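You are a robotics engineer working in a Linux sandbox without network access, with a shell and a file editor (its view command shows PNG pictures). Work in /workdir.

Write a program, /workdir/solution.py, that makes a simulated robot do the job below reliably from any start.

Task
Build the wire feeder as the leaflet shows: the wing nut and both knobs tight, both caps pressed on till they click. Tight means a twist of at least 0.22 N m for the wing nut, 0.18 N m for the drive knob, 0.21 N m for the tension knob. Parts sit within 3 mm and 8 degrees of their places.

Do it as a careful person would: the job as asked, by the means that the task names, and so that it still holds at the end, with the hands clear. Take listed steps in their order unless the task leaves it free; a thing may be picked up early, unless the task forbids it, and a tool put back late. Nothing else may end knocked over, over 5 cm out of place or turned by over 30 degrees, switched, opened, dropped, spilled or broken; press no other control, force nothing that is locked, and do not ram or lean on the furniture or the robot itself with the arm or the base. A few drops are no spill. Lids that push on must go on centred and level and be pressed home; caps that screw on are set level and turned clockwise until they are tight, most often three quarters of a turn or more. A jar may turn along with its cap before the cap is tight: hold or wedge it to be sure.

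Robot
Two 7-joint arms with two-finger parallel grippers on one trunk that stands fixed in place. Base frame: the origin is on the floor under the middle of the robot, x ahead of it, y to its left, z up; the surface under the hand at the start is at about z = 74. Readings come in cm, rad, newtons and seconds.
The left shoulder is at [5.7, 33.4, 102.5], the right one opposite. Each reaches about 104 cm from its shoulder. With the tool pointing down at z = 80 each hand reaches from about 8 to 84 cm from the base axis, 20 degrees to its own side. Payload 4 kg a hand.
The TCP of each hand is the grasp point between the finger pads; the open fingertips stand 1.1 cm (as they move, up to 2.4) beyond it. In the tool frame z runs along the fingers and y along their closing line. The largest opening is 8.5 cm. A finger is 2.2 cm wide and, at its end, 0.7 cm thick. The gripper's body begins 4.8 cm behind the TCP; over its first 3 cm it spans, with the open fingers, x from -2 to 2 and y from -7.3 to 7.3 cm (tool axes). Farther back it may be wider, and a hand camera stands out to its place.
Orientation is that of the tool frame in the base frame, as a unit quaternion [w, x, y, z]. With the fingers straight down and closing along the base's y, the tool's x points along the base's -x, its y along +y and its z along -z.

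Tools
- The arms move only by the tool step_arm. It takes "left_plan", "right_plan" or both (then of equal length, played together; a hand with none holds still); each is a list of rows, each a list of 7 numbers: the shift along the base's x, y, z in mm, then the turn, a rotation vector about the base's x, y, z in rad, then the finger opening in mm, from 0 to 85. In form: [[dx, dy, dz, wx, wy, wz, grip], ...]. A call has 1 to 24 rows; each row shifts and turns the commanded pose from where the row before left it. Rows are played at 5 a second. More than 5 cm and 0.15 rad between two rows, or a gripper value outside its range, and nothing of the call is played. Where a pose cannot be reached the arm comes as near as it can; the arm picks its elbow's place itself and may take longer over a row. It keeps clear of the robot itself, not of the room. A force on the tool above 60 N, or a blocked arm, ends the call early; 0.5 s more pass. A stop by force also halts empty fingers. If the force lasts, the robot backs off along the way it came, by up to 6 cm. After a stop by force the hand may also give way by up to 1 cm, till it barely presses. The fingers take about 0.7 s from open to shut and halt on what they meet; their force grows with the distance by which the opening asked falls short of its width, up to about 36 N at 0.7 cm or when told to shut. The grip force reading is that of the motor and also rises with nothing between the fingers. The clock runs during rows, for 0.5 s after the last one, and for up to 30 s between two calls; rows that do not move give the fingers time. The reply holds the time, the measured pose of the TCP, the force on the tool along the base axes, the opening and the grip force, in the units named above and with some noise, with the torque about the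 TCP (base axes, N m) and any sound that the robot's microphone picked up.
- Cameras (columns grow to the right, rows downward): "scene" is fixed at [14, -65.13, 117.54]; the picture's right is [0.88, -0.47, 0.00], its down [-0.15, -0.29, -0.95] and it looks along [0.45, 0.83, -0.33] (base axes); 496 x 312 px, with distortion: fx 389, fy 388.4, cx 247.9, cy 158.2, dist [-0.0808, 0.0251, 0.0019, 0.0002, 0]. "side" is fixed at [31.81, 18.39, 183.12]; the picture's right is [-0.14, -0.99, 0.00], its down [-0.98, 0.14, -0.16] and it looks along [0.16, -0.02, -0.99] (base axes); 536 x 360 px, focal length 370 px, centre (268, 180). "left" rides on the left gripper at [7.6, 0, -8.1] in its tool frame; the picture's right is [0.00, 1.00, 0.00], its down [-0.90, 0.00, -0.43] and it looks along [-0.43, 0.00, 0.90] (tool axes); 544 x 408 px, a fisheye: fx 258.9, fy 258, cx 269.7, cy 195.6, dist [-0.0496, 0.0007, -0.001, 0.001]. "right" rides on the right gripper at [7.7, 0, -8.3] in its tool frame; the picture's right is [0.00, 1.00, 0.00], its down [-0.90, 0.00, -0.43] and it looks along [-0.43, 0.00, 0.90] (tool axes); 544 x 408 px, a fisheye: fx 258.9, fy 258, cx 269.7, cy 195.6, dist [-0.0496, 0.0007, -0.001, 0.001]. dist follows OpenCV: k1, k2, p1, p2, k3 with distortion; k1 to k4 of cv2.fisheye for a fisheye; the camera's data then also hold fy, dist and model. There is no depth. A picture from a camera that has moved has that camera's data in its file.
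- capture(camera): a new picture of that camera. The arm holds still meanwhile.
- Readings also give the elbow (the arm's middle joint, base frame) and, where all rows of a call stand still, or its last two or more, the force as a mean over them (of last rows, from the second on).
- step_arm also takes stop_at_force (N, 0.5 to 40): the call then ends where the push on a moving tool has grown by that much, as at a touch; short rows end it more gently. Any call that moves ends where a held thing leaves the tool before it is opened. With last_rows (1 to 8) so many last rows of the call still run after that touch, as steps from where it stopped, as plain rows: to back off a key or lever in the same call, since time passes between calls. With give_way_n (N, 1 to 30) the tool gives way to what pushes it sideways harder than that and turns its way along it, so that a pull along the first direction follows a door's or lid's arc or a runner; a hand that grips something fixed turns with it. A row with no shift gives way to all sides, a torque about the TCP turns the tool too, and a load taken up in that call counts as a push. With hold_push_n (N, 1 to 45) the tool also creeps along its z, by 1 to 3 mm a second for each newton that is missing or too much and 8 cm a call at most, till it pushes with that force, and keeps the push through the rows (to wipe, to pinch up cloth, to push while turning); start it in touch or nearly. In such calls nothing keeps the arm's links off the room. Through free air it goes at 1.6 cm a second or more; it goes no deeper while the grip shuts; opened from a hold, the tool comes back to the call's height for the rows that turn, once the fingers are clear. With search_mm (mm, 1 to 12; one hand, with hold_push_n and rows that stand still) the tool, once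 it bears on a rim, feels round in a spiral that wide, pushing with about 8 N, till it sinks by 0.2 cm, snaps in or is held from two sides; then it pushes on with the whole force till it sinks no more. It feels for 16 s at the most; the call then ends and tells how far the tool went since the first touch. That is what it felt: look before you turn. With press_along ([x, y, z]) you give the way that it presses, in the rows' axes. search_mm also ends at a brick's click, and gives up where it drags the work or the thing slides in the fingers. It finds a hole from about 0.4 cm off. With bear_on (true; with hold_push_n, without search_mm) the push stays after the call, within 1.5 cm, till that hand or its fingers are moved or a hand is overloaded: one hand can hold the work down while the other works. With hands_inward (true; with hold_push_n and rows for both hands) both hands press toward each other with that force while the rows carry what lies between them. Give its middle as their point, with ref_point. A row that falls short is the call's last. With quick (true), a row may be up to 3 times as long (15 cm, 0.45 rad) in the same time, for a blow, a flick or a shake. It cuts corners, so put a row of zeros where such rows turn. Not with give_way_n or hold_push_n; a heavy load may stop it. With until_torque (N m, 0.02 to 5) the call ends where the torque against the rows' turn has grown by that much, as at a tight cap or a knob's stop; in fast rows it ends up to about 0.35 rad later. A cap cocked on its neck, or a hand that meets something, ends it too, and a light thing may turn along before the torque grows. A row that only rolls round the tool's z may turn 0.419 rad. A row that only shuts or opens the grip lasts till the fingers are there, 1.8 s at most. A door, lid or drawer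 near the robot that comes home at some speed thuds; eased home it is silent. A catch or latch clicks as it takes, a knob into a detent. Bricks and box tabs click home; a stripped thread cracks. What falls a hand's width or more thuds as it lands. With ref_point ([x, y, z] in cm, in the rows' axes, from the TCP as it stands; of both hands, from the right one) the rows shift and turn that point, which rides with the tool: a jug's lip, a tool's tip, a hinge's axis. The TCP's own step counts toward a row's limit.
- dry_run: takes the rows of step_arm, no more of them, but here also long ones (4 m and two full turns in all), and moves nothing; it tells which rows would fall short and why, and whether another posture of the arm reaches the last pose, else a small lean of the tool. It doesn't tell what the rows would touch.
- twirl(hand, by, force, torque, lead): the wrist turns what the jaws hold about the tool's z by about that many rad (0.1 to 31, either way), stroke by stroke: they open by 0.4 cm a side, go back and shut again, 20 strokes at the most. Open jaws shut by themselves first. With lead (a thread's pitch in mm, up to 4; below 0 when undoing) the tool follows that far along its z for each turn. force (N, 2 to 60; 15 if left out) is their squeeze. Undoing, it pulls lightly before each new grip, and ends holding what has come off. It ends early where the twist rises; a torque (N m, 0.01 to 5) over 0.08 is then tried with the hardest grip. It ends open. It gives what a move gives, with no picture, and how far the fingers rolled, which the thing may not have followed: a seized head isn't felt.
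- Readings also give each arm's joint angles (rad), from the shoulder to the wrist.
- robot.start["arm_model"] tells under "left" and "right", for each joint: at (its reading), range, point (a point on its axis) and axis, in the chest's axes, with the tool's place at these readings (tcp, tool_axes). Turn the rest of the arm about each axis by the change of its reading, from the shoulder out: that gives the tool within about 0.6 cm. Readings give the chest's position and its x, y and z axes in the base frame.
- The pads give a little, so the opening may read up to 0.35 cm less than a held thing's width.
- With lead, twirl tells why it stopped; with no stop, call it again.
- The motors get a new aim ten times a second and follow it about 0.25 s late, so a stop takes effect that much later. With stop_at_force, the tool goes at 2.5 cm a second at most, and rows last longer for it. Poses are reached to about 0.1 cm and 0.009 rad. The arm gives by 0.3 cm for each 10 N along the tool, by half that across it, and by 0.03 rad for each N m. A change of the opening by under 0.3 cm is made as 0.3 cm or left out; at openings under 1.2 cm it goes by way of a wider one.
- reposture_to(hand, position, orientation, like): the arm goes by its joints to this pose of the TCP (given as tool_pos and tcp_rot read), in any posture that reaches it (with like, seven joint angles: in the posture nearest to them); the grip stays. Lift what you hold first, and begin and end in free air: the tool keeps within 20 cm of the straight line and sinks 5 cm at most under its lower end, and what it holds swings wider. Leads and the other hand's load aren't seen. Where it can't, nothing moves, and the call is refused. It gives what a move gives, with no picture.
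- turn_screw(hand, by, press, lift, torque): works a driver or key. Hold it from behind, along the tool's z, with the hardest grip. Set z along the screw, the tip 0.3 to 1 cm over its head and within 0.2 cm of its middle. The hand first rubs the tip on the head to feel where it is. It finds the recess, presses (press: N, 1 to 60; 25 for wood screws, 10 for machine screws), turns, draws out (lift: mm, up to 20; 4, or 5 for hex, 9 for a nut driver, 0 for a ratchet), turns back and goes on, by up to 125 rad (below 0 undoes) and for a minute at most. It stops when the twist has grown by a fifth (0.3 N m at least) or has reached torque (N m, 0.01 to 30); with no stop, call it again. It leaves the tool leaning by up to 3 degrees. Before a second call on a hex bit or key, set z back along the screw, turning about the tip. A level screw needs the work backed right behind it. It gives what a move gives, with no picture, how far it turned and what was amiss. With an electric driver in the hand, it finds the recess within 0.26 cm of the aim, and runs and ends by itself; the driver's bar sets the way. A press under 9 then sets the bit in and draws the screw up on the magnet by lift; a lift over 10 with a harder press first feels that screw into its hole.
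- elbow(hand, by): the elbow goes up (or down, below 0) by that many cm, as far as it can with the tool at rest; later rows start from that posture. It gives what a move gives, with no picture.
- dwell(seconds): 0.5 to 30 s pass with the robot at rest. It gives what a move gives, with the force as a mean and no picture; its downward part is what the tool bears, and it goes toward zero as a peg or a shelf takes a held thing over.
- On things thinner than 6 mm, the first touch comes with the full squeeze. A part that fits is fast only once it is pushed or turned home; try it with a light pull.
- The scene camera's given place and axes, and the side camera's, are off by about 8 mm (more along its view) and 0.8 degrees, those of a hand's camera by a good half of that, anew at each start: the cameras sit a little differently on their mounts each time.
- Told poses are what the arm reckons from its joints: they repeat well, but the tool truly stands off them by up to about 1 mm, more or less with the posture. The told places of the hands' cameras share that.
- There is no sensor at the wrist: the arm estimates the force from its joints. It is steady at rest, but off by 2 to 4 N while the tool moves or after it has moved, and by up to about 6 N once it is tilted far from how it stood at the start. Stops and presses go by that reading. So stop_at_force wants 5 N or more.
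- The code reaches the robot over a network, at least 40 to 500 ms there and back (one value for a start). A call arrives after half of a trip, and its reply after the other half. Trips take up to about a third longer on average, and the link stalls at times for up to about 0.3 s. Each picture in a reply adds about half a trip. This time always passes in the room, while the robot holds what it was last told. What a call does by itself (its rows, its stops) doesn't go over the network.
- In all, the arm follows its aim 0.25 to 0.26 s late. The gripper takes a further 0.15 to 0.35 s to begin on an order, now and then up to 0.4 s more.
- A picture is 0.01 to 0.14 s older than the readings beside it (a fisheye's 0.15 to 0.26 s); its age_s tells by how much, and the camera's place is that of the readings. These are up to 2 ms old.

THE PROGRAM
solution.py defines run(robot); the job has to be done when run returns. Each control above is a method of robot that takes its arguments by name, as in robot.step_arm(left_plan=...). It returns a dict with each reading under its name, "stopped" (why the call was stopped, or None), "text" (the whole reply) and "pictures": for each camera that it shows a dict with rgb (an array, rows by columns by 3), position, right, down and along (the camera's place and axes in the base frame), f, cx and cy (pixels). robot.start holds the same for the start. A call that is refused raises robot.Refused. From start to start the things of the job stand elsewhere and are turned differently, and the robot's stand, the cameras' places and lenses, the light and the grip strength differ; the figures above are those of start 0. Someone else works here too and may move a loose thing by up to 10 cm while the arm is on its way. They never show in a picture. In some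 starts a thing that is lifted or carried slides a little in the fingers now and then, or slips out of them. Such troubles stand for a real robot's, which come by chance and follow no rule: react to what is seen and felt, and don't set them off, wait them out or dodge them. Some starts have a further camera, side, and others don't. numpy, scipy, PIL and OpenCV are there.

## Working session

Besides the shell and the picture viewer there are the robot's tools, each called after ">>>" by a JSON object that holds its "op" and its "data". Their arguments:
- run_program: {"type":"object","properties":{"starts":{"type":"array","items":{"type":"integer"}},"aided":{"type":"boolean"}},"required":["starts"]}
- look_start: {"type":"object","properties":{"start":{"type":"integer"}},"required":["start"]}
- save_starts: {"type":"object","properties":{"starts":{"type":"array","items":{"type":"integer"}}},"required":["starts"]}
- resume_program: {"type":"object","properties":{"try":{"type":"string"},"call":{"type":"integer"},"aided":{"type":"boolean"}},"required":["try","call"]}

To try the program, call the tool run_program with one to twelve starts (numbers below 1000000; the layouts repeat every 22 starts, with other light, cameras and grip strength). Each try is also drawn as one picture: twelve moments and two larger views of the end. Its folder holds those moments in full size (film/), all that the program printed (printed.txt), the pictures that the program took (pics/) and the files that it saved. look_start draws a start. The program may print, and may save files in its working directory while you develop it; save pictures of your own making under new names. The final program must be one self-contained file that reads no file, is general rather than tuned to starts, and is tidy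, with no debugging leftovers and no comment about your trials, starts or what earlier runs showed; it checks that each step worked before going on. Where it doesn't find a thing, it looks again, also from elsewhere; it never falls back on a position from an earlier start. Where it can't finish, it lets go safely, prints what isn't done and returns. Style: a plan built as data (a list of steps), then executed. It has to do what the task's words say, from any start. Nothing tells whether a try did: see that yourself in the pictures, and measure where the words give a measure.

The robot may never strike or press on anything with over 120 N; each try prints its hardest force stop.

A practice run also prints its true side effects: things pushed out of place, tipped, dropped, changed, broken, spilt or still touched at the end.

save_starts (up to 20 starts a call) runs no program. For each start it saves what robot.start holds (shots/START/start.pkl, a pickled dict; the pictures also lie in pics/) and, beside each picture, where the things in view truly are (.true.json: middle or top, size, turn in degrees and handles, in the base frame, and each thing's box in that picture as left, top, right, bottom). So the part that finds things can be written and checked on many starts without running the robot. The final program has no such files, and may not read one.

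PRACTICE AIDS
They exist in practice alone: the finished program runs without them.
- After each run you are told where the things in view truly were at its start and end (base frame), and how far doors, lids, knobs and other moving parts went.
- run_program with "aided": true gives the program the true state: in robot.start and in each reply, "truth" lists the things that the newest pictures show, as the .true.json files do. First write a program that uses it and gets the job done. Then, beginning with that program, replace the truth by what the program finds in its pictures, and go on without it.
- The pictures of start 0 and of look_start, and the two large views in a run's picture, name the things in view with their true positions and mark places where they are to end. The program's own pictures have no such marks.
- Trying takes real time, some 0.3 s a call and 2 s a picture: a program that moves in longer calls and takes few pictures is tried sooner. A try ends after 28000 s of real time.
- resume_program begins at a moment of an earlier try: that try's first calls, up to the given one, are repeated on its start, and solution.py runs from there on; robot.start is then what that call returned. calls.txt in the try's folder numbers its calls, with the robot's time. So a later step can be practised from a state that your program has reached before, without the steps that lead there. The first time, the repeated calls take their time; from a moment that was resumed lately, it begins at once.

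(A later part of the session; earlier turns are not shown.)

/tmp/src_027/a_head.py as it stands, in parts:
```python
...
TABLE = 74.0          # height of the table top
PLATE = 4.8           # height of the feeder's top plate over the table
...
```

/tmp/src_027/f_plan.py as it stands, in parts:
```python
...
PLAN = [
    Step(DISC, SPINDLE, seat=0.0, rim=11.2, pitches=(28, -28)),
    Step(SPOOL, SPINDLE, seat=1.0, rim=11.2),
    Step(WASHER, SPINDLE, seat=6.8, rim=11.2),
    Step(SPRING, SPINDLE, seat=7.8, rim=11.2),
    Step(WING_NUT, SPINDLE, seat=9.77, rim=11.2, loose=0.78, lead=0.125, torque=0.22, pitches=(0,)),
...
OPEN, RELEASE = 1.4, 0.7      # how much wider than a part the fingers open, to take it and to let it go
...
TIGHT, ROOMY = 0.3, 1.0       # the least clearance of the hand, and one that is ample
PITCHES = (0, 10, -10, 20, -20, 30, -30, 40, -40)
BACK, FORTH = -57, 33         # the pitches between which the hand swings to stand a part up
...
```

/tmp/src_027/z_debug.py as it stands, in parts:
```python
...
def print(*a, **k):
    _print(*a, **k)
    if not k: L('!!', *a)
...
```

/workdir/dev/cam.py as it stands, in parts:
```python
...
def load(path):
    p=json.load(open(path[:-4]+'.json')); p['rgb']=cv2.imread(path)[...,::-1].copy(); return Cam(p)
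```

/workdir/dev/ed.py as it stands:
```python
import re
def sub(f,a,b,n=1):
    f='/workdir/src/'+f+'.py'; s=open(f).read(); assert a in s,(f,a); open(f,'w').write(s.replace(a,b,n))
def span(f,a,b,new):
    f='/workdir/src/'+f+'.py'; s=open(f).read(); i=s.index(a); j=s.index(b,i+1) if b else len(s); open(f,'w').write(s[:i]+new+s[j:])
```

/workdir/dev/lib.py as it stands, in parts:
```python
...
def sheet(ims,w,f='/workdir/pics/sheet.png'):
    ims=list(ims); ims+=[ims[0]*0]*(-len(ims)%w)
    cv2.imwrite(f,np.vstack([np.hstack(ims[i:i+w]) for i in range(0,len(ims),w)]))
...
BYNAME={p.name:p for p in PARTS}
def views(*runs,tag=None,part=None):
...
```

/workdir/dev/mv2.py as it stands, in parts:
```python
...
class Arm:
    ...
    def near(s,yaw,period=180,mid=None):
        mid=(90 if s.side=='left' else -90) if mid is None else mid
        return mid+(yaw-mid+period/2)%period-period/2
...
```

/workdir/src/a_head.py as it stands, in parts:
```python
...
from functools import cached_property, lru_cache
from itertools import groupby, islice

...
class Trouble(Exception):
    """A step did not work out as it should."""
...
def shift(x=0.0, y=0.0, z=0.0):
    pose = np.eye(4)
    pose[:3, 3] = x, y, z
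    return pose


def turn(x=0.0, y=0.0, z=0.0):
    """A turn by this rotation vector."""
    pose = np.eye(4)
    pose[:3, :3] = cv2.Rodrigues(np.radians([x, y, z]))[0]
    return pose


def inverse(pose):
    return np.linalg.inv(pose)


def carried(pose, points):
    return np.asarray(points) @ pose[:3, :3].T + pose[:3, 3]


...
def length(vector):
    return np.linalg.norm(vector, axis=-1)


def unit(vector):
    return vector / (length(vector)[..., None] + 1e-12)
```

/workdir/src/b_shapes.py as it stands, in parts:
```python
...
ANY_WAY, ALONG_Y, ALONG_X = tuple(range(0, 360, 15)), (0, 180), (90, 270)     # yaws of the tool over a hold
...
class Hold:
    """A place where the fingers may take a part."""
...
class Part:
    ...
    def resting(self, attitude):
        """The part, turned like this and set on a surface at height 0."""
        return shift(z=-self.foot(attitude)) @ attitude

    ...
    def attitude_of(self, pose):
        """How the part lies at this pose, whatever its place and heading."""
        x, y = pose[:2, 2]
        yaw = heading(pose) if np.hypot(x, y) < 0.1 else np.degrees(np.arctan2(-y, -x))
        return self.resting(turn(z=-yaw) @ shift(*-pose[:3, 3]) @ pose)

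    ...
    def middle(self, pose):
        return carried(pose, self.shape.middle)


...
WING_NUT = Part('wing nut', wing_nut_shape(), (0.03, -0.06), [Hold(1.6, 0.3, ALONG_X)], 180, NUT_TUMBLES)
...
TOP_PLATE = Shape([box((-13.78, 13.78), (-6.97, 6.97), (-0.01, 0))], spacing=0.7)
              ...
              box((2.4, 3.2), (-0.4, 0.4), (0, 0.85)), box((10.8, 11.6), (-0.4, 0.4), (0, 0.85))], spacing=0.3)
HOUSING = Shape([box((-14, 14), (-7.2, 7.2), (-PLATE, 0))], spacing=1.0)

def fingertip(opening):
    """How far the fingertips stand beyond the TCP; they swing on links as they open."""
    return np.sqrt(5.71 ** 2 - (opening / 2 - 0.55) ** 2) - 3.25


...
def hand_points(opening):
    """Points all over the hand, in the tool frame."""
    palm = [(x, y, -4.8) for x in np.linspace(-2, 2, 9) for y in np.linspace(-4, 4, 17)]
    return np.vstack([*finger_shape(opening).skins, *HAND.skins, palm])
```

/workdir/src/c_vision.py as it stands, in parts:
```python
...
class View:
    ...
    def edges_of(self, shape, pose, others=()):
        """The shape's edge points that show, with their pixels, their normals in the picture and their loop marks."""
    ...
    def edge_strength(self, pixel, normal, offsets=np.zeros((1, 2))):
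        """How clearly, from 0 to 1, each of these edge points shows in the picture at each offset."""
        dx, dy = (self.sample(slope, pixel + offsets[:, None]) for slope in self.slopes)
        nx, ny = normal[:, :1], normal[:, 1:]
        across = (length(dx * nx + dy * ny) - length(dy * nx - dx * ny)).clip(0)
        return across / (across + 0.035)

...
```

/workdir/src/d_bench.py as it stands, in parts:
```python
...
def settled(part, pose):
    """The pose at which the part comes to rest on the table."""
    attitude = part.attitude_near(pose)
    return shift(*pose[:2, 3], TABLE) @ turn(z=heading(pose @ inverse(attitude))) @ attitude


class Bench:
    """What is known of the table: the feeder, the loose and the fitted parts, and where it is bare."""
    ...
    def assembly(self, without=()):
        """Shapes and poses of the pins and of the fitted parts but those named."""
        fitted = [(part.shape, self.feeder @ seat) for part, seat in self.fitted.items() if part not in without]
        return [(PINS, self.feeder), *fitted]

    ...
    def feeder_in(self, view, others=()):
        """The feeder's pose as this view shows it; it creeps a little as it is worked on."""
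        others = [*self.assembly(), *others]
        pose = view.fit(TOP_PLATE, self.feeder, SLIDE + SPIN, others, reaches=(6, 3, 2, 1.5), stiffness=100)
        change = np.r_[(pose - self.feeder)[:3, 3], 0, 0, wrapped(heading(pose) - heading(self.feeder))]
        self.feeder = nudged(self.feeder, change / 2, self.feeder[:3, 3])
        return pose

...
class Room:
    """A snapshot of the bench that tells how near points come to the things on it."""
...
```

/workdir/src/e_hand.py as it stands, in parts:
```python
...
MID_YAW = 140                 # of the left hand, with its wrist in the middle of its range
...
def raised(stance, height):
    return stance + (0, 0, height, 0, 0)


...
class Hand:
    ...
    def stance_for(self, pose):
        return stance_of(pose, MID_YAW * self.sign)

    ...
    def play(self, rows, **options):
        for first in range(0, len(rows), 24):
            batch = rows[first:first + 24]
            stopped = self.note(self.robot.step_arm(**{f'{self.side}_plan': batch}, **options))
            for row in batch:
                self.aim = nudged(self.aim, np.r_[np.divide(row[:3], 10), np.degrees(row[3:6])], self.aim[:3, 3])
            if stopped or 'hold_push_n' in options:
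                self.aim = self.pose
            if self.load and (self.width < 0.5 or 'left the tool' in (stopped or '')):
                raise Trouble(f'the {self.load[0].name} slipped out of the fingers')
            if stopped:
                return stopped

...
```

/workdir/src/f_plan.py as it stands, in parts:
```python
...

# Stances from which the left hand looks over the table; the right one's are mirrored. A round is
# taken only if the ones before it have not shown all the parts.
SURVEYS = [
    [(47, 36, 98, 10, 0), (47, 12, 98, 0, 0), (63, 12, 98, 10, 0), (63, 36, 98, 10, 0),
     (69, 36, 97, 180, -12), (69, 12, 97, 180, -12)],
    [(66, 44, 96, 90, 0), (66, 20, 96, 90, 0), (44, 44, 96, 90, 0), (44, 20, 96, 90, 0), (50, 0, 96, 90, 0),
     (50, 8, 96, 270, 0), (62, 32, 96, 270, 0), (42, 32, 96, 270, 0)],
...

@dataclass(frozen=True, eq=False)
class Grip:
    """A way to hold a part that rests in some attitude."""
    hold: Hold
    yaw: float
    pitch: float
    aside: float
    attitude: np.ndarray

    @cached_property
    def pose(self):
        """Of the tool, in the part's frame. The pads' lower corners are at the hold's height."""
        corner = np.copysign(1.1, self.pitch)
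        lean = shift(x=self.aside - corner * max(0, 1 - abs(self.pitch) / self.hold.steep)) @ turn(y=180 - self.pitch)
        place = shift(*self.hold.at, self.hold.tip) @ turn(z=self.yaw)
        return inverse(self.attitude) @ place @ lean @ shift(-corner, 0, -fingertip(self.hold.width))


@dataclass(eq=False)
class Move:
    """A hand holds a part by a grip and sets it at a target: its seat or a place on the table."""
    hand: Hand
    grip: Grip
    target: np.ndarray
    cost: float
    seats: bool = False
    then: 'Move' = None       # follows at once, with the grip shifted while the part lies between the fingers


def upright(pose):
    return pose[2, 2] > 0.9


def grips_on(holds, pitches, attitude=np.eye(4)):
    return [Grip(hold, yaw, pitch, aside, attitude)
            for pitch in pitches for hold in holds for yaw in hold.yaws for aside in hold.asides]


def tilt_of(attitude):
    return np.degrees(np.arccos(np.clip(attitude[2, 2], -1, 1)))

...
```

```bash
cd /workdir; cat src/z_debug.py; cat dev/lib.py; cat dev/log.sh; cat dev/t_find.py; cat dev/t_plan.py; cat dev/h_scatter.py; ls runs | tail -40
```

```text
# ---------------------------------------------------------------- development log
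import time as _time, traceback as _tb
np.set_printoptions(precision=2, suppress=True, linewidth=200)
_log = open('log.txt', 'w', buffering=1)
_all = open('all.txt', 'w', buffering=1)
_truth, _state = {}, {'clock': 0, 'n': 0}
def L(*a): print('%6.1f #%d' % (_state['clock'], _state['n']), *a, file=_log)
def _tn(p): return 'small wire spool' if p.name == 'spool' else p.name
def _tr(p):
    t = _truth.get(_tn(p)); return '' if t is None else 'TRUE %s yaw %s tilt %s' % (t['centre'], t['yaw'], t['tilt'])
class _Robot:
    def __init__(s, r): s.r = r; s.start = r.start; s.Refused = r.Refused
    def __getattr__(s, name):
        def call(**kw):
            _state['n'] += 1
            r = getattr(s.r, name)(**kw)
            _state['clock'] = r.get('clock', _state['clock'])
            for t in r.get('truth') or (): _truth[t['name']] = t
            if name == 'capture': _state['pic'], _state['truth'] = r['pictures'][kw['camera']], r.get('truth')
            if name == 'dry_run':
                if 'fall short' in r['text']: L('    dry:', r['text'][:200].replace('\n', ' | '))
            elif name != 'capture':
                extra = [l[:150] for l in r['text'].split('\n') if not l.startswith(('clock', 'left_', 'right_', 'chest', 'stops so far')) and 'changed by as much' not in l and 'joints allow' not in l]
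                side = kw.get('hand') or ('left' if 'left_plan' in kw else 'right')
                opts = {k: v for k, v in kw.items() if 'plan' not in k}
                print('%6.1f #%d' % (_state['clock'], _state['n']), name, opts, [np.sum(v, 0)[:6] if 'plan' in k else '' for k, v in kw.items()][0], len(kw.get(side + '_plan', ())), r[side + '_tool_pos'], 'F', r[side + '_ft_force'], 'T', r[side + '_wrist_torque'], 'w', r[side + '_width'], r[side + '_grip_force'], *extra, file=_all)
                if extra or opts: L('    ', name, opts, r[side + '_tool_pos'], 'F', r[side + '_ft_force'], 'Tz', r[side + '_wrist_torque'][2], 'w', r[side + '_width'], 'STOP' if r['stopped'] else '', *extra)
            return r
        return call
def _wrap(cls, name, after):
    f = getattr(cls, name)
    def g(*a, **k):
        t = _time.process_time()
        try: r = f(*a, **k)
        except Exception as e: L(name, 'RAISED', repr(e)); raise
        after(r, _time.process_time() - t, *a, **k); return r
    setattr(cls, name, g)
_sc = {}
_wrap(View, 'likeness', lambda r, t, *a, **k: _sc.update(like=round(r, 2)))
_wrap(View, 'fit', lambda r, t, v, shape, pose, *a, **k: _sc.update({'plate' if shape is TOP_PLATE else 'fit': np.r_[(r - pose)[:3, 3], wrapped(heading(r) - heading(pose))]}))
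_wrap(Builder, 'survey', lambda r, t, b, w: L('survey %.1fs' % t, b.bench.feeder[:3, 3], heading(b.bench.feeder), 'missing', [p.name for p in PARTS if p not in b.bench.loose and p not in b.bench.fitted]))
_wrap(Builder, 'choose', lambda r, t, b, s: L(s.part.name.upper(), 'plan %.1fs' % t, r.hand.side, 'final' if r.seats else 'stage', 'cost %.1f' % r.cost, r.hand.stance_for(b.bench.loose[s.part] @ r.grip.pose), r.hand.stance_for(r.target @ r.grip.pose), r.then and r.hand.stance_for(r.then.target @ r.then.grip.pose) if r.then else ''))
_wrap(Builder, 'locate', lambda r, t, b, h, p: L('  locate', r, _sc['best'], p.middle(b.bench.loose[p]), '%.0f' % tilt_of(b.bench.loose[p]), '%.0f' % heading(b.bench.loose[p]), _tr(p)))
_wrap(Builder, 'take', lambda r, t, b, s, m: L('  take', r, 'w', m.hand.width))
_wrap(Builder, 'held_pose', lambda r, t, h, v, p, e: L('  held', _sc['like'], None if r is None else ((r - e)[:3, 3], p.middle(h.pose @ r), round(heading(h.pose @ r), 1)), _tr(p)))
Builder.held_pose = staticmethod(Builder.held_pose)
_wrap(Builder, 'aim', lambda r, t, b, s, m: L('  aim plate', _sc['plate'], r, 'at', m.hand.stance - r, 'part', s.part.middle(m.hand.pose @ m.hand.load[1])))
_wrap(Builder, 'insert', lambda r, t, s, h, st: L('  inserted', h.stance - st))
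Builder.insert = staticmethod(Builder.insert)
_wrap(Builder, 'on_pin', lambda r, t, b, h, s: L('  on_pin', _sc['best'], r is not None and (s.part.middle(r), round(heading(r))), _sc['plate'], _tr(s.part)))
_bo = best_of
def best_of(x):
    r = _bo(x); _sc['best'] = round(r[0], 2); return r
_wrap(Planner, 'turnings', lambda r, t, p: L('  turnings', [(h.side, g.pitch, g.yaw, y) for h, g, y in r[:2]]))
_wrap(Builder, 'tighten', lambda r, t, b, s: L('  tightened %.2f' % b.turns, _tr(s.part)))
_wrap(Builder, 'press', lambda r, t, b, s: L('  pressed', r.side, r.stance))
_wrap(Builder, 'survey', lambda r, t, b, w: [L('   found', p.name, p in b.bench.loose and (p.middle(b.bench.loose[p]), round(tilt_of(b.bench.loose[p]))), _tr(p)) for p in [w] if p is not DISC])
_move = Hand.move
def _m(h, *s, **k):
    try: _move(h, *s, **k)
    except Trouble: L('  MOVE FAILED', s[-1], 'at', h.stance); raise
Hand.move = _m
import pickle as _pk, sys as _sys
_benches = []
def _snap(b, step, why): _benches.append(dict(why=why, n=_state['n'], part=step.part.name, bare=b.bare.copy(), gap=b.gap.astype(np.float16), front=b.front, feeder=b.feeder, loose={p.name: x for p, x in b.loose.items()}, fitted={p.name: x for p, x in b.fitted.items()}))
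_choose = Builder.choose
def _ch(b, step, *a, **k):
    try: return _choose(b, step, *a, **k)
    except Trouble: _snap(b.bench, step, 'choose'); raise
Builder.choose = _ch
_views = []
_look = Hand.look
def _lk(h):
    v = _look(h); f = _sys._getframe(1); loc = f.f_locals; b = loc['self'].bench
    part = loc.get('part') or getattr(loc.get('step'), 'part', None)
    _views.append(dict(tag=f.f_code.co_name, n=_state['n'], side=h.side, png=cv2.imencode('.png', v.rgb)[1], cam={k: x for k, x in _state['pic'].items() if k != 'rgb'}, tool=h.pose, width=h.width, mount=h.mount, part=part and part.name,
                       held=h.load and h.load[1], known=b.loose.get(part), feeder=b.feeder, fitted={p.name: x for p, x in b.fitted.items()}, truth=_state['truth'], pose=loc.get('pose')))
    return v
Hand.look = _lk
_creep = Hand.creep
def _cr(h, f, a, *r, **k):
    y = h.stance[3]; _state['tz'] = []; s = _creep(h, f, a, *r, **k)
    L('   creep %.0f to %.0f' % (y, h.stance[3]), s, h.width, ' '.join('%d' % round(100 * x) for x in _state['tz'][-24:]))
    _state['crept'] = h.twist
    return s
Hand.creep = _cr
_wrap(Hand, 'roll', lambda r, t, h, *a, **k: _state.setdefault('tz', []).append(h.twist))
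_grip = Hand.grip
def _gr(h, o):
    _grip(h, o)
    if 'crept' in _state:
        loc = _sys._getframe(1).f_locals; tw = h.twist
        t = _truth and [t for t in h.robot.capture(camera=h.side)['truth'] if t['name'] == loc['part'].name]
        L('     twist %.2f' % (_state.pop('crept') - tw), 'turns %.2f' % loc['self'].turns, t and (t[0]['centre'], t[0]['yaw']))
Hand.grip = _gr
_print = print
def print(*a, **k):
    _print(*a, **k)
    if not k: L('!!', *a)
_run = run
def run(robot):
    try: _run(_Robot(robot))
    except Exception: L(_tb.format_exc()); raise
    finally: _pk.dump(_views, open('views.pkl', 'wb')); _pk.dump(_benches, open('benches.pkl', 'wb'))
    L('END cpu %.0f' % _time.process_time())
import sys,pickle,glob,time,json
for f in sorted(glob.glob('/workdir/src/[a-y]_*.py')): exec(compile(open(f).read(),f,'exec'))
np.set_printoptions(precision=2,suppress=True,linewidth=170)
STARTS=(1,2,3,6,7,9,11,13,17,18)
def toolpose(r,s):
    T=shift(*r[s+'_tool_pos']); q=r[s+'_tcp_rot']; T[:3,:3]=Rotation.from_quat([*q[1:],q[0]]).as_matrix(); return T
def mkview(d,mount=np.zeros(6)): return View(d['pic'],toolpose(d['read'],d['side']),d['read'][d['side']+'_width'],mount)
def data(i): return pickle.load(open(f'/workdir/data/data{i}.pkl','rb'))
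def tname(p): return 'small wire spool' if p.name=='spool' else p.name
def sheet(ims,w,f='/workdir/pics/sheet.png'):
    ims=list(ims); ims+=[ims[0]*0]*(-len(ims)%w)
    cv2.imwrite(f,np.vstack([np.hstack(ims[i:i+w]) for i in range(0,len(ims),w)]))
def crop(v,X,half,n=160,pix=(),text=''):
    u=v.project(X); k=n/(2*half*v.scale(np.array(X)))
    M=np.array([[k,0,n/2-k*u[0]],[0,k,n/2-k*u[1]]])
    im=cv2.warpAffine(np.ascontiguousarray(v.rgb[...,::-1]),M,(n,n),flags=cv2.INTER_CUBIC)
    for P,col in zip(pix,((255,0,255),(0,255,255),(255,255,0))):
        for p in P: cv2.circle(im,tuple(np.round((M@[*p,1])*4).astype(int)),2,col,-1,cv2.LINE_AA,2)
    cv2.putText(im,text,(2,11),0,.38,(0,0,0),3); cv2.putText(im,text,(2,11),0,.38,(255,255,255),1)
    return im
def truepose(p,t):
    yaw=t['yaw']
    if p is WING_NUT and t['tilt']>45: R=turn(z=yaw+90)@turn(y=-90)
    elif p is WING_NUT: R=turn(z=yaw+90)
    else: R=turn(z=yaw)
    return shift(*t['centre'])@R@shift(*-p.shape.middle)
BYNAME={p.name:p for p in PARTS}
def views(*runs,tag=None,part=None):
    out=[]
    for r in runs:
      for f in sorted(glob.glob(f'/workdir/runs/{r}*/views.pkl')):
        for d in pickle.load(open(f,'rb')):
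            if tag and d['tag'] not in tag.split() or part and d['part']!=part: continue
            d['v']=View(dict(d['cam'],rgb=cv2.imdecode(d['png'],1)),d['tool'],d['width'],d['mount']); d['run']=f.split('/')[-2]
            d['p']=BYNAME.get(d['part']); d['T']={t['name']:t for t in d['truth'] or ()}; d['t']=d['p'] and d['T'].get(tname(d['p'])); out.append(d)
    return out
OFF=np.array([.03,.1,0])

def middle_of(p,P): return p.middle(P)
def fake_hands():
    class R: start=data(1)[0]['read']|{'text':'','stopped':None}
    return [Hand(R,s) for s in('left','right')]
def mapimg(B):
    im=np.dstack([np.clip(128+B.gap*12,0,255)*(B.gap>0)+(B.gap<=0)*30]*3).astype(np.uint8)
    for sh,P in B.bodies():
        for s in sh.solids: cv2.polylines(im,[cv2.convexHull(B.cell_of(carried(P,s)).round().astype(np.int32))],True,(0,0,255))
    return np.ascontiguousarray(im[::-1,::-1][40:,40:-30])
def load_bench(d):
    B=Bench(); B.bare,B.gap,B.front,B.feeder=d['bare'],d['gap'].astype(np.float32),d['front'],d['feeder']
    B.loose={BYNAME[k]:v for k,v in d['loose'].items()}; B.fitted={BYNAME[k]:v for k,v in d['fitted'].items()}; return B
STEP={s.part.name:s for s in PLAN}
#!/bin/bash
# log.sh RUN START [from pattern] [width]
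sed -e 's/np.float64//g; s/array//g; s/step_arm //; s/stop_at_force/saf/; s/hold_push_n/push/; s/  */ /g; s/[()]//g' /workdir/runs/$1_start$2/log.txt | grep -vE 'dry:|saf|RAISED' | sed -n "/${3:-.}/,\$p" | cut -c1-${4:-170}
exec(open('/workdir/dev/lib.py').read())
# every scattered part as the one that is missing: first round (level 1), then everything (level 2)
run=sys.argv[1]; D=views(run,tag='tour'); M={d['side']:d['mount'] for d in D}; T=pickle.load(open(glob.glob(f'/workdir/runs/{run}*/truth.pkl')[0],'rb'))
V=[d['v'].mounted(M[d['side']]) for d in D[-36:]]; B=Bench(); B.feeder=D[-1]['feeder']; F0=B.feeder
t0=time.time(); B.follow_feeder(V[:12]); print(run,'feeder',(B.feeder-F0)[:3,3],round(heading(B.feeder)-heading(F0),2),'%.1fs'%(time.time()-t0))
def err(p,P):
    t=T[tname(p)]; return length(p.middle(P)-t['centre']), min(abs(tilt_of(P)-t['tilt']),abs(180-tilt_of(P)-t['tilt']) if p.tumbles==ON_EDGE else 999)
for p in PARTS: B.doubts[p]=1
t0=time.time(); B.sight(V[:12]); print('  level 1 %.0fs'%(time.time()-t0))
good={p:P for p,P in B.loose.items() if err(p,P)[0]<.7 and err(p,P)[1]<20}; first=dict(B.loose)
for p in PARTS:
    if p in good: continue
    B.loose=dict(good); B.doubts[p]=2; t0=time.time(); sc=[]; rec=B.recognise
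    def r2(q,patch): x=rec(q,patch); sc.append(x); return x
    B.recognise=r2; VV=[B.explain(v) for v in V]
    r=B.tell_apart([p],[f for v in VV for k in (View.blobs,View.bulges) for f in k(v)]); del B.recognise
    t=T[tname(p)]; tr=max([s for s,P in sc if P is not None and err(p,P)[0]<1.5],default=0); fa=max([s for s,P in sc if P is not None and err(p,P)[0]>=1.5],default=0)
    print('  ',p.name,'tilt',t['tilt'],'foot %.1f'%(t['foot_top_z'][0]-74),'| 1:',p in first and np.round(err(p,first[p]),1),'| 2:',p in r and np.round(err(p,r[p]),1),'true %.2f false %.2f'%(tr,fa),'%.0fs'%(time.time()-t0),sum(P is not None for s,P in sc),flush=True)
exec(open('/workdir/dev/lib.py').read())
import re,ast
class R: start=data(1)[0]['read']|{'text':'','stopped':None}
def layouts():
    out={}
    for l in open('/workdir/dump.txt'):
        if l.startswith('START'): cur=out[int(l.split()[1])]={}
        else:
            m=re.match(r'\s+([a-z ]+) (\[.*?\]) (\[.*?\]) (\S+) (\S+)',l); cur[m[1]]=dict(centre=np.array(eval(m[2])),yaw=float(m[4]),tilt=float(m[5]))
    return out
BASEY={0:14,1:14,2:14,3:-6,6:4,7:4,9:-1,10:-6,11:-1,13:-1,17:-1,18:-1,19:4,16:9}
for i,T in layouts().items():
    if len(sys.argv)>1 and str(i) not in sys.argv[1:]: continue
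    B=Bench(); B.gap[:]=20
    B.loose={p:truepose(p,T[tname(p)]) for p in PARTS if tname(p) in T}
    for p in B.loose: B.loose[p]=settled(p,B.loose[p])
    best=None
    for y in (14,9,4,-1,-6):
        B.feeder=shift(57,y,78.8)@turn(z=-90)
        d=min(max(abs(P[0,3]-57)-7.2,abs(P[1,3]-y)-14)-p.shape.size[0]/3 for p,P in B.loose.items()); best=max(best or (d,y),(d,y))
    B.feeder=shift({16:67,2:62,17:62}.get(i,57),BASEY.get(i,best[1]),78.8)@turn(z=-90)
    H=[Hand(R,s) for s in('left','right')]; o=[]; t0=time.time()
    for st in PLAN:
        if st.part not in B.loose: o.append('?'); B.fitted[st.part]=st.pose; continue
        s=''
        for k in range(4):
            m=next(Planner(H,B,st,np.random.default_rng(0),0).options(),None)
            if m is None: s+='FAIL:'+st.part.name; B.fitted[st.part]=st.pose; del B.loose[st.part]; break
            s+=m.hand.side[0]+('%d'%m.grip.pitch if m.grip.pitch and not m.seats else '')+('f' if st.part is WING_NUT and not m.seats and m.grip.yaw else '')+('~' if m.then else '')
            if m.seats: B.fitted[st.part]=inverse(B.feeder)@m.target@shift(z=-st.loose); del B.loose[st.part]; s+='(%.0f)'%m.cost if m.cost>7 else ''; break
            B.loose[st.part]=settled(st.part,(m.then or m).target)
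        o.append(s)
    print(i,'%.0fs'%(time.time()-t0),*o)


# harness: let every part go somewhere on its way, then look at the table from everywhere
def _drop_on_way(b, step, move, rng):
    hand = move.hand; rows = []
    class Rec:
        def __getattr__(s, n): raise AssertionError
    aim, mv = hand.aim, hand.move
    def rec(*st, step=3.5):
        r = hand.rows_to(st, step, 7.5); rows.append(r)
        hand.aim = tool_pose(st[-1])
    hand.move = rec
    target = inverse(b.bench.feeder) @ move.target
    hand.travel(raised(hand.stance_for(move.target @ inverse(hand.load[1])), step.rim + 0.7 - target[2, 3]), Room(b.bench))
    del hand.move; hand.aim = aim
    k = rng.integers(2, sum(map(len, rows))); K = k
    for r in rows:
        if k >= len(r): hand.play(r); k -= len(r); continue
        hand.load = None; hand.opening = hand.width + 1.5
        hand.play((r[:max(k - 1, 0)] + [[*x[:6], 10 * hand.opening] for x in r[max(k - 1, 0):k + 3]])[-24:] if k < 20 else r[:k - 1] + [[*x[:6], 10 * hand.opening] for x in r[k - 1:k + 3]])
        break
    L('DROPPED', step.part.name, K, sum(map(len, rows)), hand.stance)
    hand.move(raised(hand.stance, 3))
def _run(robot):
    b = Builder(robot); rng = np.random.default_rng(int(1000 * robot.start['left_tool_pos'][0]))
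    b.survey(DISC)
    for step in PLAN:
        try:
            if step.part in b.bench.loose: _drop_on_way(b, step, b.fetch(step), rng)
        except Trouble as t:
            L('!!', t)
            for h in b.hands:
                h.load = None; h.grip(h.width + 1); h.move(raised(h.stance, 6))
        b.bench.loose.pop(step.part, None)
    Room.lift = lambda s, pts, m: TABLE + 18 - pts[:, 2].min()
    for stances in SURVEYS:
        for hand in b.hands: b.tour(hand, stances)
    for hand in b.hands:
        x, y = hand.pulled_in(np.array([*b.bench.feeder[:3, 3], 0, 0]))[:2]
        b.tour(hand, [(x, y * hand.sign, 96, yaw, 0) for yaw in (270, 180, 90, 0)])
    for hand in b.hands: b.park(hand)
    _pk.dump(_truth, open('truth.pkl', 'wb'))
013_start13
013_start17
013_start18
013_start2
013_start6
013_start7
013_start9
014_start0
015_start0
016_start0
017_start0
018_start0
019_start0
020_start16
021_start0
021_start16
022_start0
023_start0
023_start16
023_start3
024_start0
024_start1
024_start16
024_start2
025_start0
025_start1
025_start16
025_start2
026_start0
027_start0
027_start2
027_start3
027_start4
028_start10
028_start5
028_start6
028_start7
028_start8
028_start9
029_start1
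```

```bash
cd /workdir; cp -r src /tmp/src_mid; cat > /tmp/e1.py <<'EOF'
exec(open('/workdir/dev/ed.py').read())
sub('b_shapes','(-7.2, 7.2), (-PLATE, 0))]','(-7.2, 7.2), (-PLATE, -0.1))]')
span('f_plan','# Stances from which','PARK =','''# Stances from which the left hand looks over the table; the right one's are mirrored.
FIRST_LOOKS = [(47, 36, 98, 10, 0), (47, 12, 98, 0, 0), (63, 12, 98, 10, 0), (63, 36, 98, 10, 0),
               (69, 36, 97, 180, -12), (69, 12, 97, 180, -12)]
MORE_LOOKS = [(66, 44, 96, 90, 0), (66, 20, 96, 90, 0), (44, 44, 96, 90, 0), (44, 20, 96, 90, 0), (50, 0, 96, 90, 0),
              (38, 8, 96, 0, 0), (38, 30, 96, 0, 0), (50, 8, 96, 270, 0), (62, 32, 96, 270, 0), (42, 32, 96, 270, 0)]
''')
span('f_plan','@dataclass(frozen=True, eq=False)\nclass Grip',None,'''@dataclass(frozen=True, eq=False)
class Grip:
    """A way to hold a part that rests in some attitude."""
    hold: Hold
    yaw: float
    pitch: float
    aside: float
    attitude: np.ndarray
    rough: bool = False       # it only serves to get the part out of a cramped place

    @cached_property
    def pose(self):
        """Of the tool, in the part's frame. The pads' lower corners are at the hold's height."""
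        corner = np.copysign(1.1, self.pitch)
        lean = shift(x=self.aside - corner * max(0, 1 - abs(self.pitch) / self.hold.steep)) @ turn(y=180 - self.pitch)
        place = shift(*self.hold.at, self.hold.tip) @ turn(z=self.yaw)
        return inverse(self.attitude) @ place @ lean @ shift(-corner, 0, -fingertip(self.hold.width))

    @property
    def spare(self):
        return RELEASE if self.rough else OPEN


@dataclass(eq=False)
class Move:
    """A hand holds a part by a grip and sets it at a target: its seat or a place on the table."""
    step: Step
    hand: Hand
    grip: Grip
    target: np.ndarray
    cost: float
    seats: bool = False
    then: 'Move' = None       # follows at once, with the grip shifted while the part lies between the fingers


def grips_on(holds, pitches, attitude=np.eye(4), rough=False):
    return [Grip(hold, yaw, pitch, aside, attitude, rough) for pitch in pitches for hold in holds for yaw in hold.yaws
            for aside in hold.asides + (0.6, -0.6) * rough]


def tilt_of(attitude):
    return np.degrees(np.arccos(np.clip(attitude[2, 2], -1, 1)))


def holds_across(part, attitude):
    """The hold along y across the widest place of the part, if the fingers can take it there."""
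    corners = carried(attitude, part.shape.corners)
    low, high = (corners[abs(corners[:, 1] - y) < 0.02].mean(0) for y in (corners[:, 1].min(), corners[:, 1].max()))
    x, y, z = (low + high) / 2
    hold = Hold(round(high[1] - low[1], 1), max(0.13, z - 0.8), ALONG_Y, (x, y))
    if part is WING_NUT and z < 0.9:      # a wing may touch the table
        hold = replace(hold, tip=0.05, steep=30)
    return [hold] if hold.width < 7 and abs(high[0] - low[0]) < 1.5 else []


def grips_across(part, attitude, yaws, pitches, rough=False):
    attitudes = [turn(z=yaw) @ attitude for yaw in yaws]
    return [grip for each in attitudes for grip in grips_on(holds_across(part, each), pitches, each, rough)]


def swing_of(grip):
    """How far the hand can tip the part up."""
    return min(tilt_of(grip.attitude), grip.pitch - BACK if grip.yaw == 0 else FORTH - grip.pitch)


def swung(part, grip, angle):
    """The held part, tipped up by this angle and lowered till it or the fingers are about to touch."""
    attitude = part.resting(turn(y=angle) @ grip.attitude)
    lowest = carried(attitude @ grip.pose, hand_points(grip.hold.width))[:, 2].min()
    return shift(z=max(0, 0.12 - lowest)) @ attitude


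class Planner:
    """Finds the moves that bring a step's part toward its seat."""

    def __init__(self, hands, bench, step, rng, whim):
        self.hands, self.bench, self.step, self.part = hands, bench, step, step.part
        self.room = Room(bench, without=[step.part])
        self.rng, self.whim = rng, whim      # after a failure, chance has a say in the choice
        self.clearances = {}

    def cost(self, hand, pose, grip, spare, reserve=0.0):
        """Of going down to this grip on the part at this pose, with the fingers that much wider than the part."""
        tool, width = pose @ grip.pose, grip.hold.width
        effort = hand.effort(hand.stance_for(tool), reserve) if abs(tool[2, 1]) < 0.1 else np.inf
        if effort == np.inf:
            return effort
        key = (*tool[:3].round(2).ravel() + 0.0, width, spare)
        if key not in self.clearances:
            points = np.vstack([hand_points(width), hand_points(round(width + spare, 1))])
            self.clearances[key] = self.room.clearance(carried(tool, points), ROOMY)
        clearance = self.clearances[key]
        return effort + 8 * (ROOMY - clearance) if clearance >= (0.05 if grip.rough else TIGHT) else np.inf

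    def picks(self, pose, grips, reserve=0.0):
        """The hands and grips that can take the part at this pose, with their costs; the best come first."""
        picks = [(self.cost(hand, pose, grip, grip.spare + reserve / 2, reserve) + abs(grip.aside), hand, grip)
                 for grip in grips for hand in self.hands]
        return sorted((pick for pick in picks if pick[0] < np.inf), key=lambda pick: pick[0])

    def moves(self, picks, targets, seats=False):
        """The moves that can be made of these picks and targets; the best come first."""
        spare = RELEASE if seats else OPEN
        moves = [Move(self.step, hand, grip, target, cost + self.cost(hand, target, grip, spare), seats)
                 for cost, hand, grip in picks for target in targets]
        possible = [move for move in moves if move.cost < np.inf]
        return sorted(possible, key=lambda move: move.cost + self.whim * self.rng.random())

    def fittings(self, pose, reserve=0.0):
        """The moves from this pose straight to the seat."""
        seat = self.bench.feeder @ self.step.pose @ shift(z=self.step.loose)
        targets = [seat @ turn(z=yaw) for yaw in range(0, 360, self.part.period or 15)]
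        grips = grips_on(self.part.holds[:1], self.step.pitches)
        moves = self.moves(self.picks(pose, grips, reserve), targets, seats=True)
        high = max(0, self.step.rim - self.step.seat - 3)
        return [m for m in moves if m.hand.effort(raised(m.hand.stance_for(m.target @ m.grip.pose), high)) < np.inf]

    def turnings(self):
        """The hands and grips that can turn the part on its thread, each with the yaw up to which it has room;
        the best come first."""
        place, found = shift(*(self.bench.feeder @ self.step.pose)[:3, 3]), []
        for hand, pitch in product(self.hands, self.step.pitches):
            yaws = MID_YAW * hand.sign + np.arange(-110, 111, 10)
            grips = [Grip(self.part.holds[0], yaw, pitch, 0, np.eye(4)) for yaw in yaws]
            for free, run in groupby(grips, lambda grip: self.cost(hand, place, grip, OPEN, reserve=-0.5) < np.inf):
                run = list(run)
                if free and len(run) > 6:
                    cost = 8 * abs(pitch) - 10 * len(run) + 50 * self.whim * self.rng.random()
                    found.append((cost, hand, run[0], run[-1].yaw))
        return [way[1:] for way in sorted(found, key=lambda way: way[0])]

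    def pressings(self):
        """The hands and grips with which the shut fingertips can press on the part; the best come first."""
        pose = shift(*(self.bench.feeder @ self.step.pose)[:3, 3])
        grips = grips_on([Hold(0.0, self.part.shape.corners[:, 2].max())], self.step.pitches)
        ways = [(self.cost(hand, pose, grip, 0.0), hand, grip) for grip in grips for hand in self.hands]
        return [way[1:] for way in sorted(ways, key=lambda way: way[0]) if way[0] < np.inf]

    def free_places(self, attitude, near):
        """Poses for the part on bare table, for each spot a list of them; the nearest spots come first."""
        spots = np.mgrid[self.bench.front + 10:76:2.5, -42:45:2.5].reshape(2, -1).T
        spots = spots[np.argsort(length(spots - near[:2]) + 10 * self.whim * self.rng.random(len(spots)))]
        centred = shift(*-self.part.middle(attitude)[:2], TABLE + 0.01) @ attitude
        points = np.vstack(self.part.shape.skins)[::3]
        for spot in spots:
            if self.room.clearance(np.array([[*spot, TABLE]]), 4) > 3:
                poses = [shift(*spot) @ turn(z=yaw) @ centred for yaw in range(0, 360, 15)]
                yield [pose for pose in poses if self.room.clearance(carried(pose, points), 3) > 2.5]

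    def stagings(self, picks, attitude, near, on_the_way=()):
        """Moves to places on the table from which the part can go to its seat, and where the hand also has
        room for the attitudes and grips that it passes on the way."""
        for places in islice(self.free_places(attitude, near), 150 if picks else 0):
            verdicts = {}
            for move in self.moves(picks, places):
                place = move.target @ inverse(attitude)
                if any(self.cost(move.hand, place @ at, grip, RELEASE) == np.inf for at, grip in on_the_way):
                    continue
                key = id(move.target) if self.part.period in (180, 360) else 0
                if key not in verdicts:
                    verdicts[key] = bool(self.fittings(settled(self.part, move.target), reserve=2))
                if verdicts[key]:
                    yield move
                    break

    def rightings(self, pose):
        """Moves that stand the part up: in one swing where the first grip allows that, else with a second grip."""
        part, lying = self.part, self.part.attitude_of(pose)
        tilt = tilt_of(lying)
        yaws = range(0, 360, 90 if part.period else 30) if tilt > 170 else (0,)
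        picks = self.picks(pose, grips_across(part, lying, yaws, (*PITCHES, -50)))
        for pick in picks:
            if tilt - swing_of(pick[2]) < 15:
                yield from islice(self.stagings([pick], swung(part, pick[2], swing_of(pick[2])), pose[:3, 3]), 3)
        for cost, hand, grip in picks:
            if tilt - swing_of(grip) > 90:
                continue
            halfway = swung(part, grip, tilt - 90)
            level = part.resting(halfway)
            second = Grip(*holds_across(part, level), grip.yaw, FORTH - 8 if grip.yaw == 0 else BACK + 7, 0, level)
            last, passed = swung(part, second, swing_of(second)), [(halfway, grip), (level, second)]
            for move in islice(self.stagings([(cost, hand, second)], last, pose[:3, 3], passed), 3):
                yield Move(self.step, hand, grip, move.target @ inverse(last) @ halfway, cost, then=move)

    def advances(self, pose):
        """Moves to the seat, or to where the part stands upright and can go there."""
        if tilt_of(pose) < 10:
            yield from self.fittings(pose)[:8]
        else:
            yield from self.rightings(pose)
        yield from self.stagings(self.picks(pose, grips_on(self.part.holds, PITCHES))[:24], np.eye(4), pose[:3, 3])

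    def removals(self, near):
        """Moves that take the part, however it can be had, to a free place and leave it lying as it does."""
        part, pose = self.part, self.bench.loose[self.part]
        lying = part.attitude_of(pose)
        grips = grips_on(part.holds, PITCHES, rough=True)
        if tilt_of(pose) > 10 or part.period:
            grips += grips_across(part, lying, range(0, 180, 15), PITCHES, rough=True)
        picks = self.picks(pose, grips)[:24]
        for places in islice(self.free_places(lying, near), 0, 100 if picks else 0, 5):
            for move in self.moves(picks, places)[:3]:
                if any(self.advances(settled(part, move.target))):
                    yield move

    def options(self):
        """The moves that may come next; the best come first. The last ones take a neighbour out of the way."""
        pose = self.bench.loose[self.part]
        yield from islice(self.advances(pose), 20)
        yield from islice(self.removals(pose[:3, 3]), 10)
        away = {step: step.part.middle(self.bench.loose[step.part]) - self.part.middle(pose)
                for step in PLAN if step.part in self.bench.loose and step is not self.step}
        for step in sorted(away, key=lambda step: length(away[step])):
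            if length(away[step]) < 6 + step.part.shape.size[0] / 2:
                planner = Planner(self.hands, self.bench, step, self.rng, self.whim)
                yield from islice(planner.removals(pose[:3, 3] + 18 * unit(away[step])), 3)
''')
sub('a_head','groupby, islice','groupby, islice, product')
sub('e_hand','''                raise Trouble(f'the {self.load[0].name} slipped out of the fingers')''','''                (part, _), self.load = self.load, None
                raise Trouble(f'the {part.name} slipped out of the fingers')''')
EOF
python3 /tmp/e1.py; cat > /tmp/t1.py <<'EOF'
exec(open('/workdir/dev/lib.py').read())
import collections
D=views('025','027',tag='aim on_pin')
S=collections.defaultdict(list); pl=[];neg=[]
for d in D:
    v=d['v']; F=d['feeder']; B=Bench(); B.feeder=F; B.fitted={BYNAME[k]:x for k,x in d['fitted'].items()}
    oth=B.assembly()+([(d['p'].shape,d['tool']@d['held'])] if d['held'] is not None else [])
    P=B.feeder_in(v,oth[len(B.assembly()):]); _,px,nm,_=v.edges_of(TOP_PLATE,P,oth); pl.append((v.edge_strength(px,nm).mean(),len(px)))
    B.feeder=shift(3,4)@F; P=B.feeder_in(v); _,px,nm,_=v.edges_of(TOP_PLATE,P,oth); neg.append(v.edge_strength(px,nm).mean() if len(px) else 0)
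pl=np.array(pl); print(len(pl),np.percentile(pl,[0,1,5,50,100],axis=0).T,np.percentile(neg,[50,90,99,100]))
EOF
python3 /tmp/t1.py
```

```text
207 [[  0.2    0.22   0.71   0.82   0.85]
 [ 36.    40.6   54.3   84.   140.  ]] [0.09 0.24 0.3  0.46]
```

```bash
cd /workdir; cat >> /tmp/t1.py <<'EOF'
for i in np.argsort(pl[:,0])[:10]: print(pl[i],D[i]['run'],D[i]['tag'],D[i]['part'],D[i]['n'])
sheet([D[i]['v'].rgb[...,::-1] for i in np.argsort(pl[:,0])[:4]],2)
EOF
python3 /tmp/t1.py
```

```text
207 [[  0.2    0.22   0.71   0.82   0.85]
 [ 36.    40.6   54.3   84.   140.  ]] [0.09 0.24 0.3  0.46]
[ 0.2 89. ] 025_start0 on_pin wing nut 299
[ 0.2 89. ] 025_start0 on_pin wing nut 304
[ 0.22 87.  ] 025_start0 on_pin wing nut 326
[ 0.22 87.  ] 025_start0 on_pin wing nut 315
[ 0.23 89.  ] 025_start0 on_pin wing nut 338
[ 0.25 89.  ] 025_start2 on_pin wing nut 382
[ 0.27 89.  ] 025_start2 on_pin wing nut 372
[ 0.28 89.  ] 025_start2 on_pin wing nut 391
[ 0.3 90. ] 025_start2 on_pin wing nut 396
[ 0.68 66.  ] 025_start1 aim inlet guide 275
```

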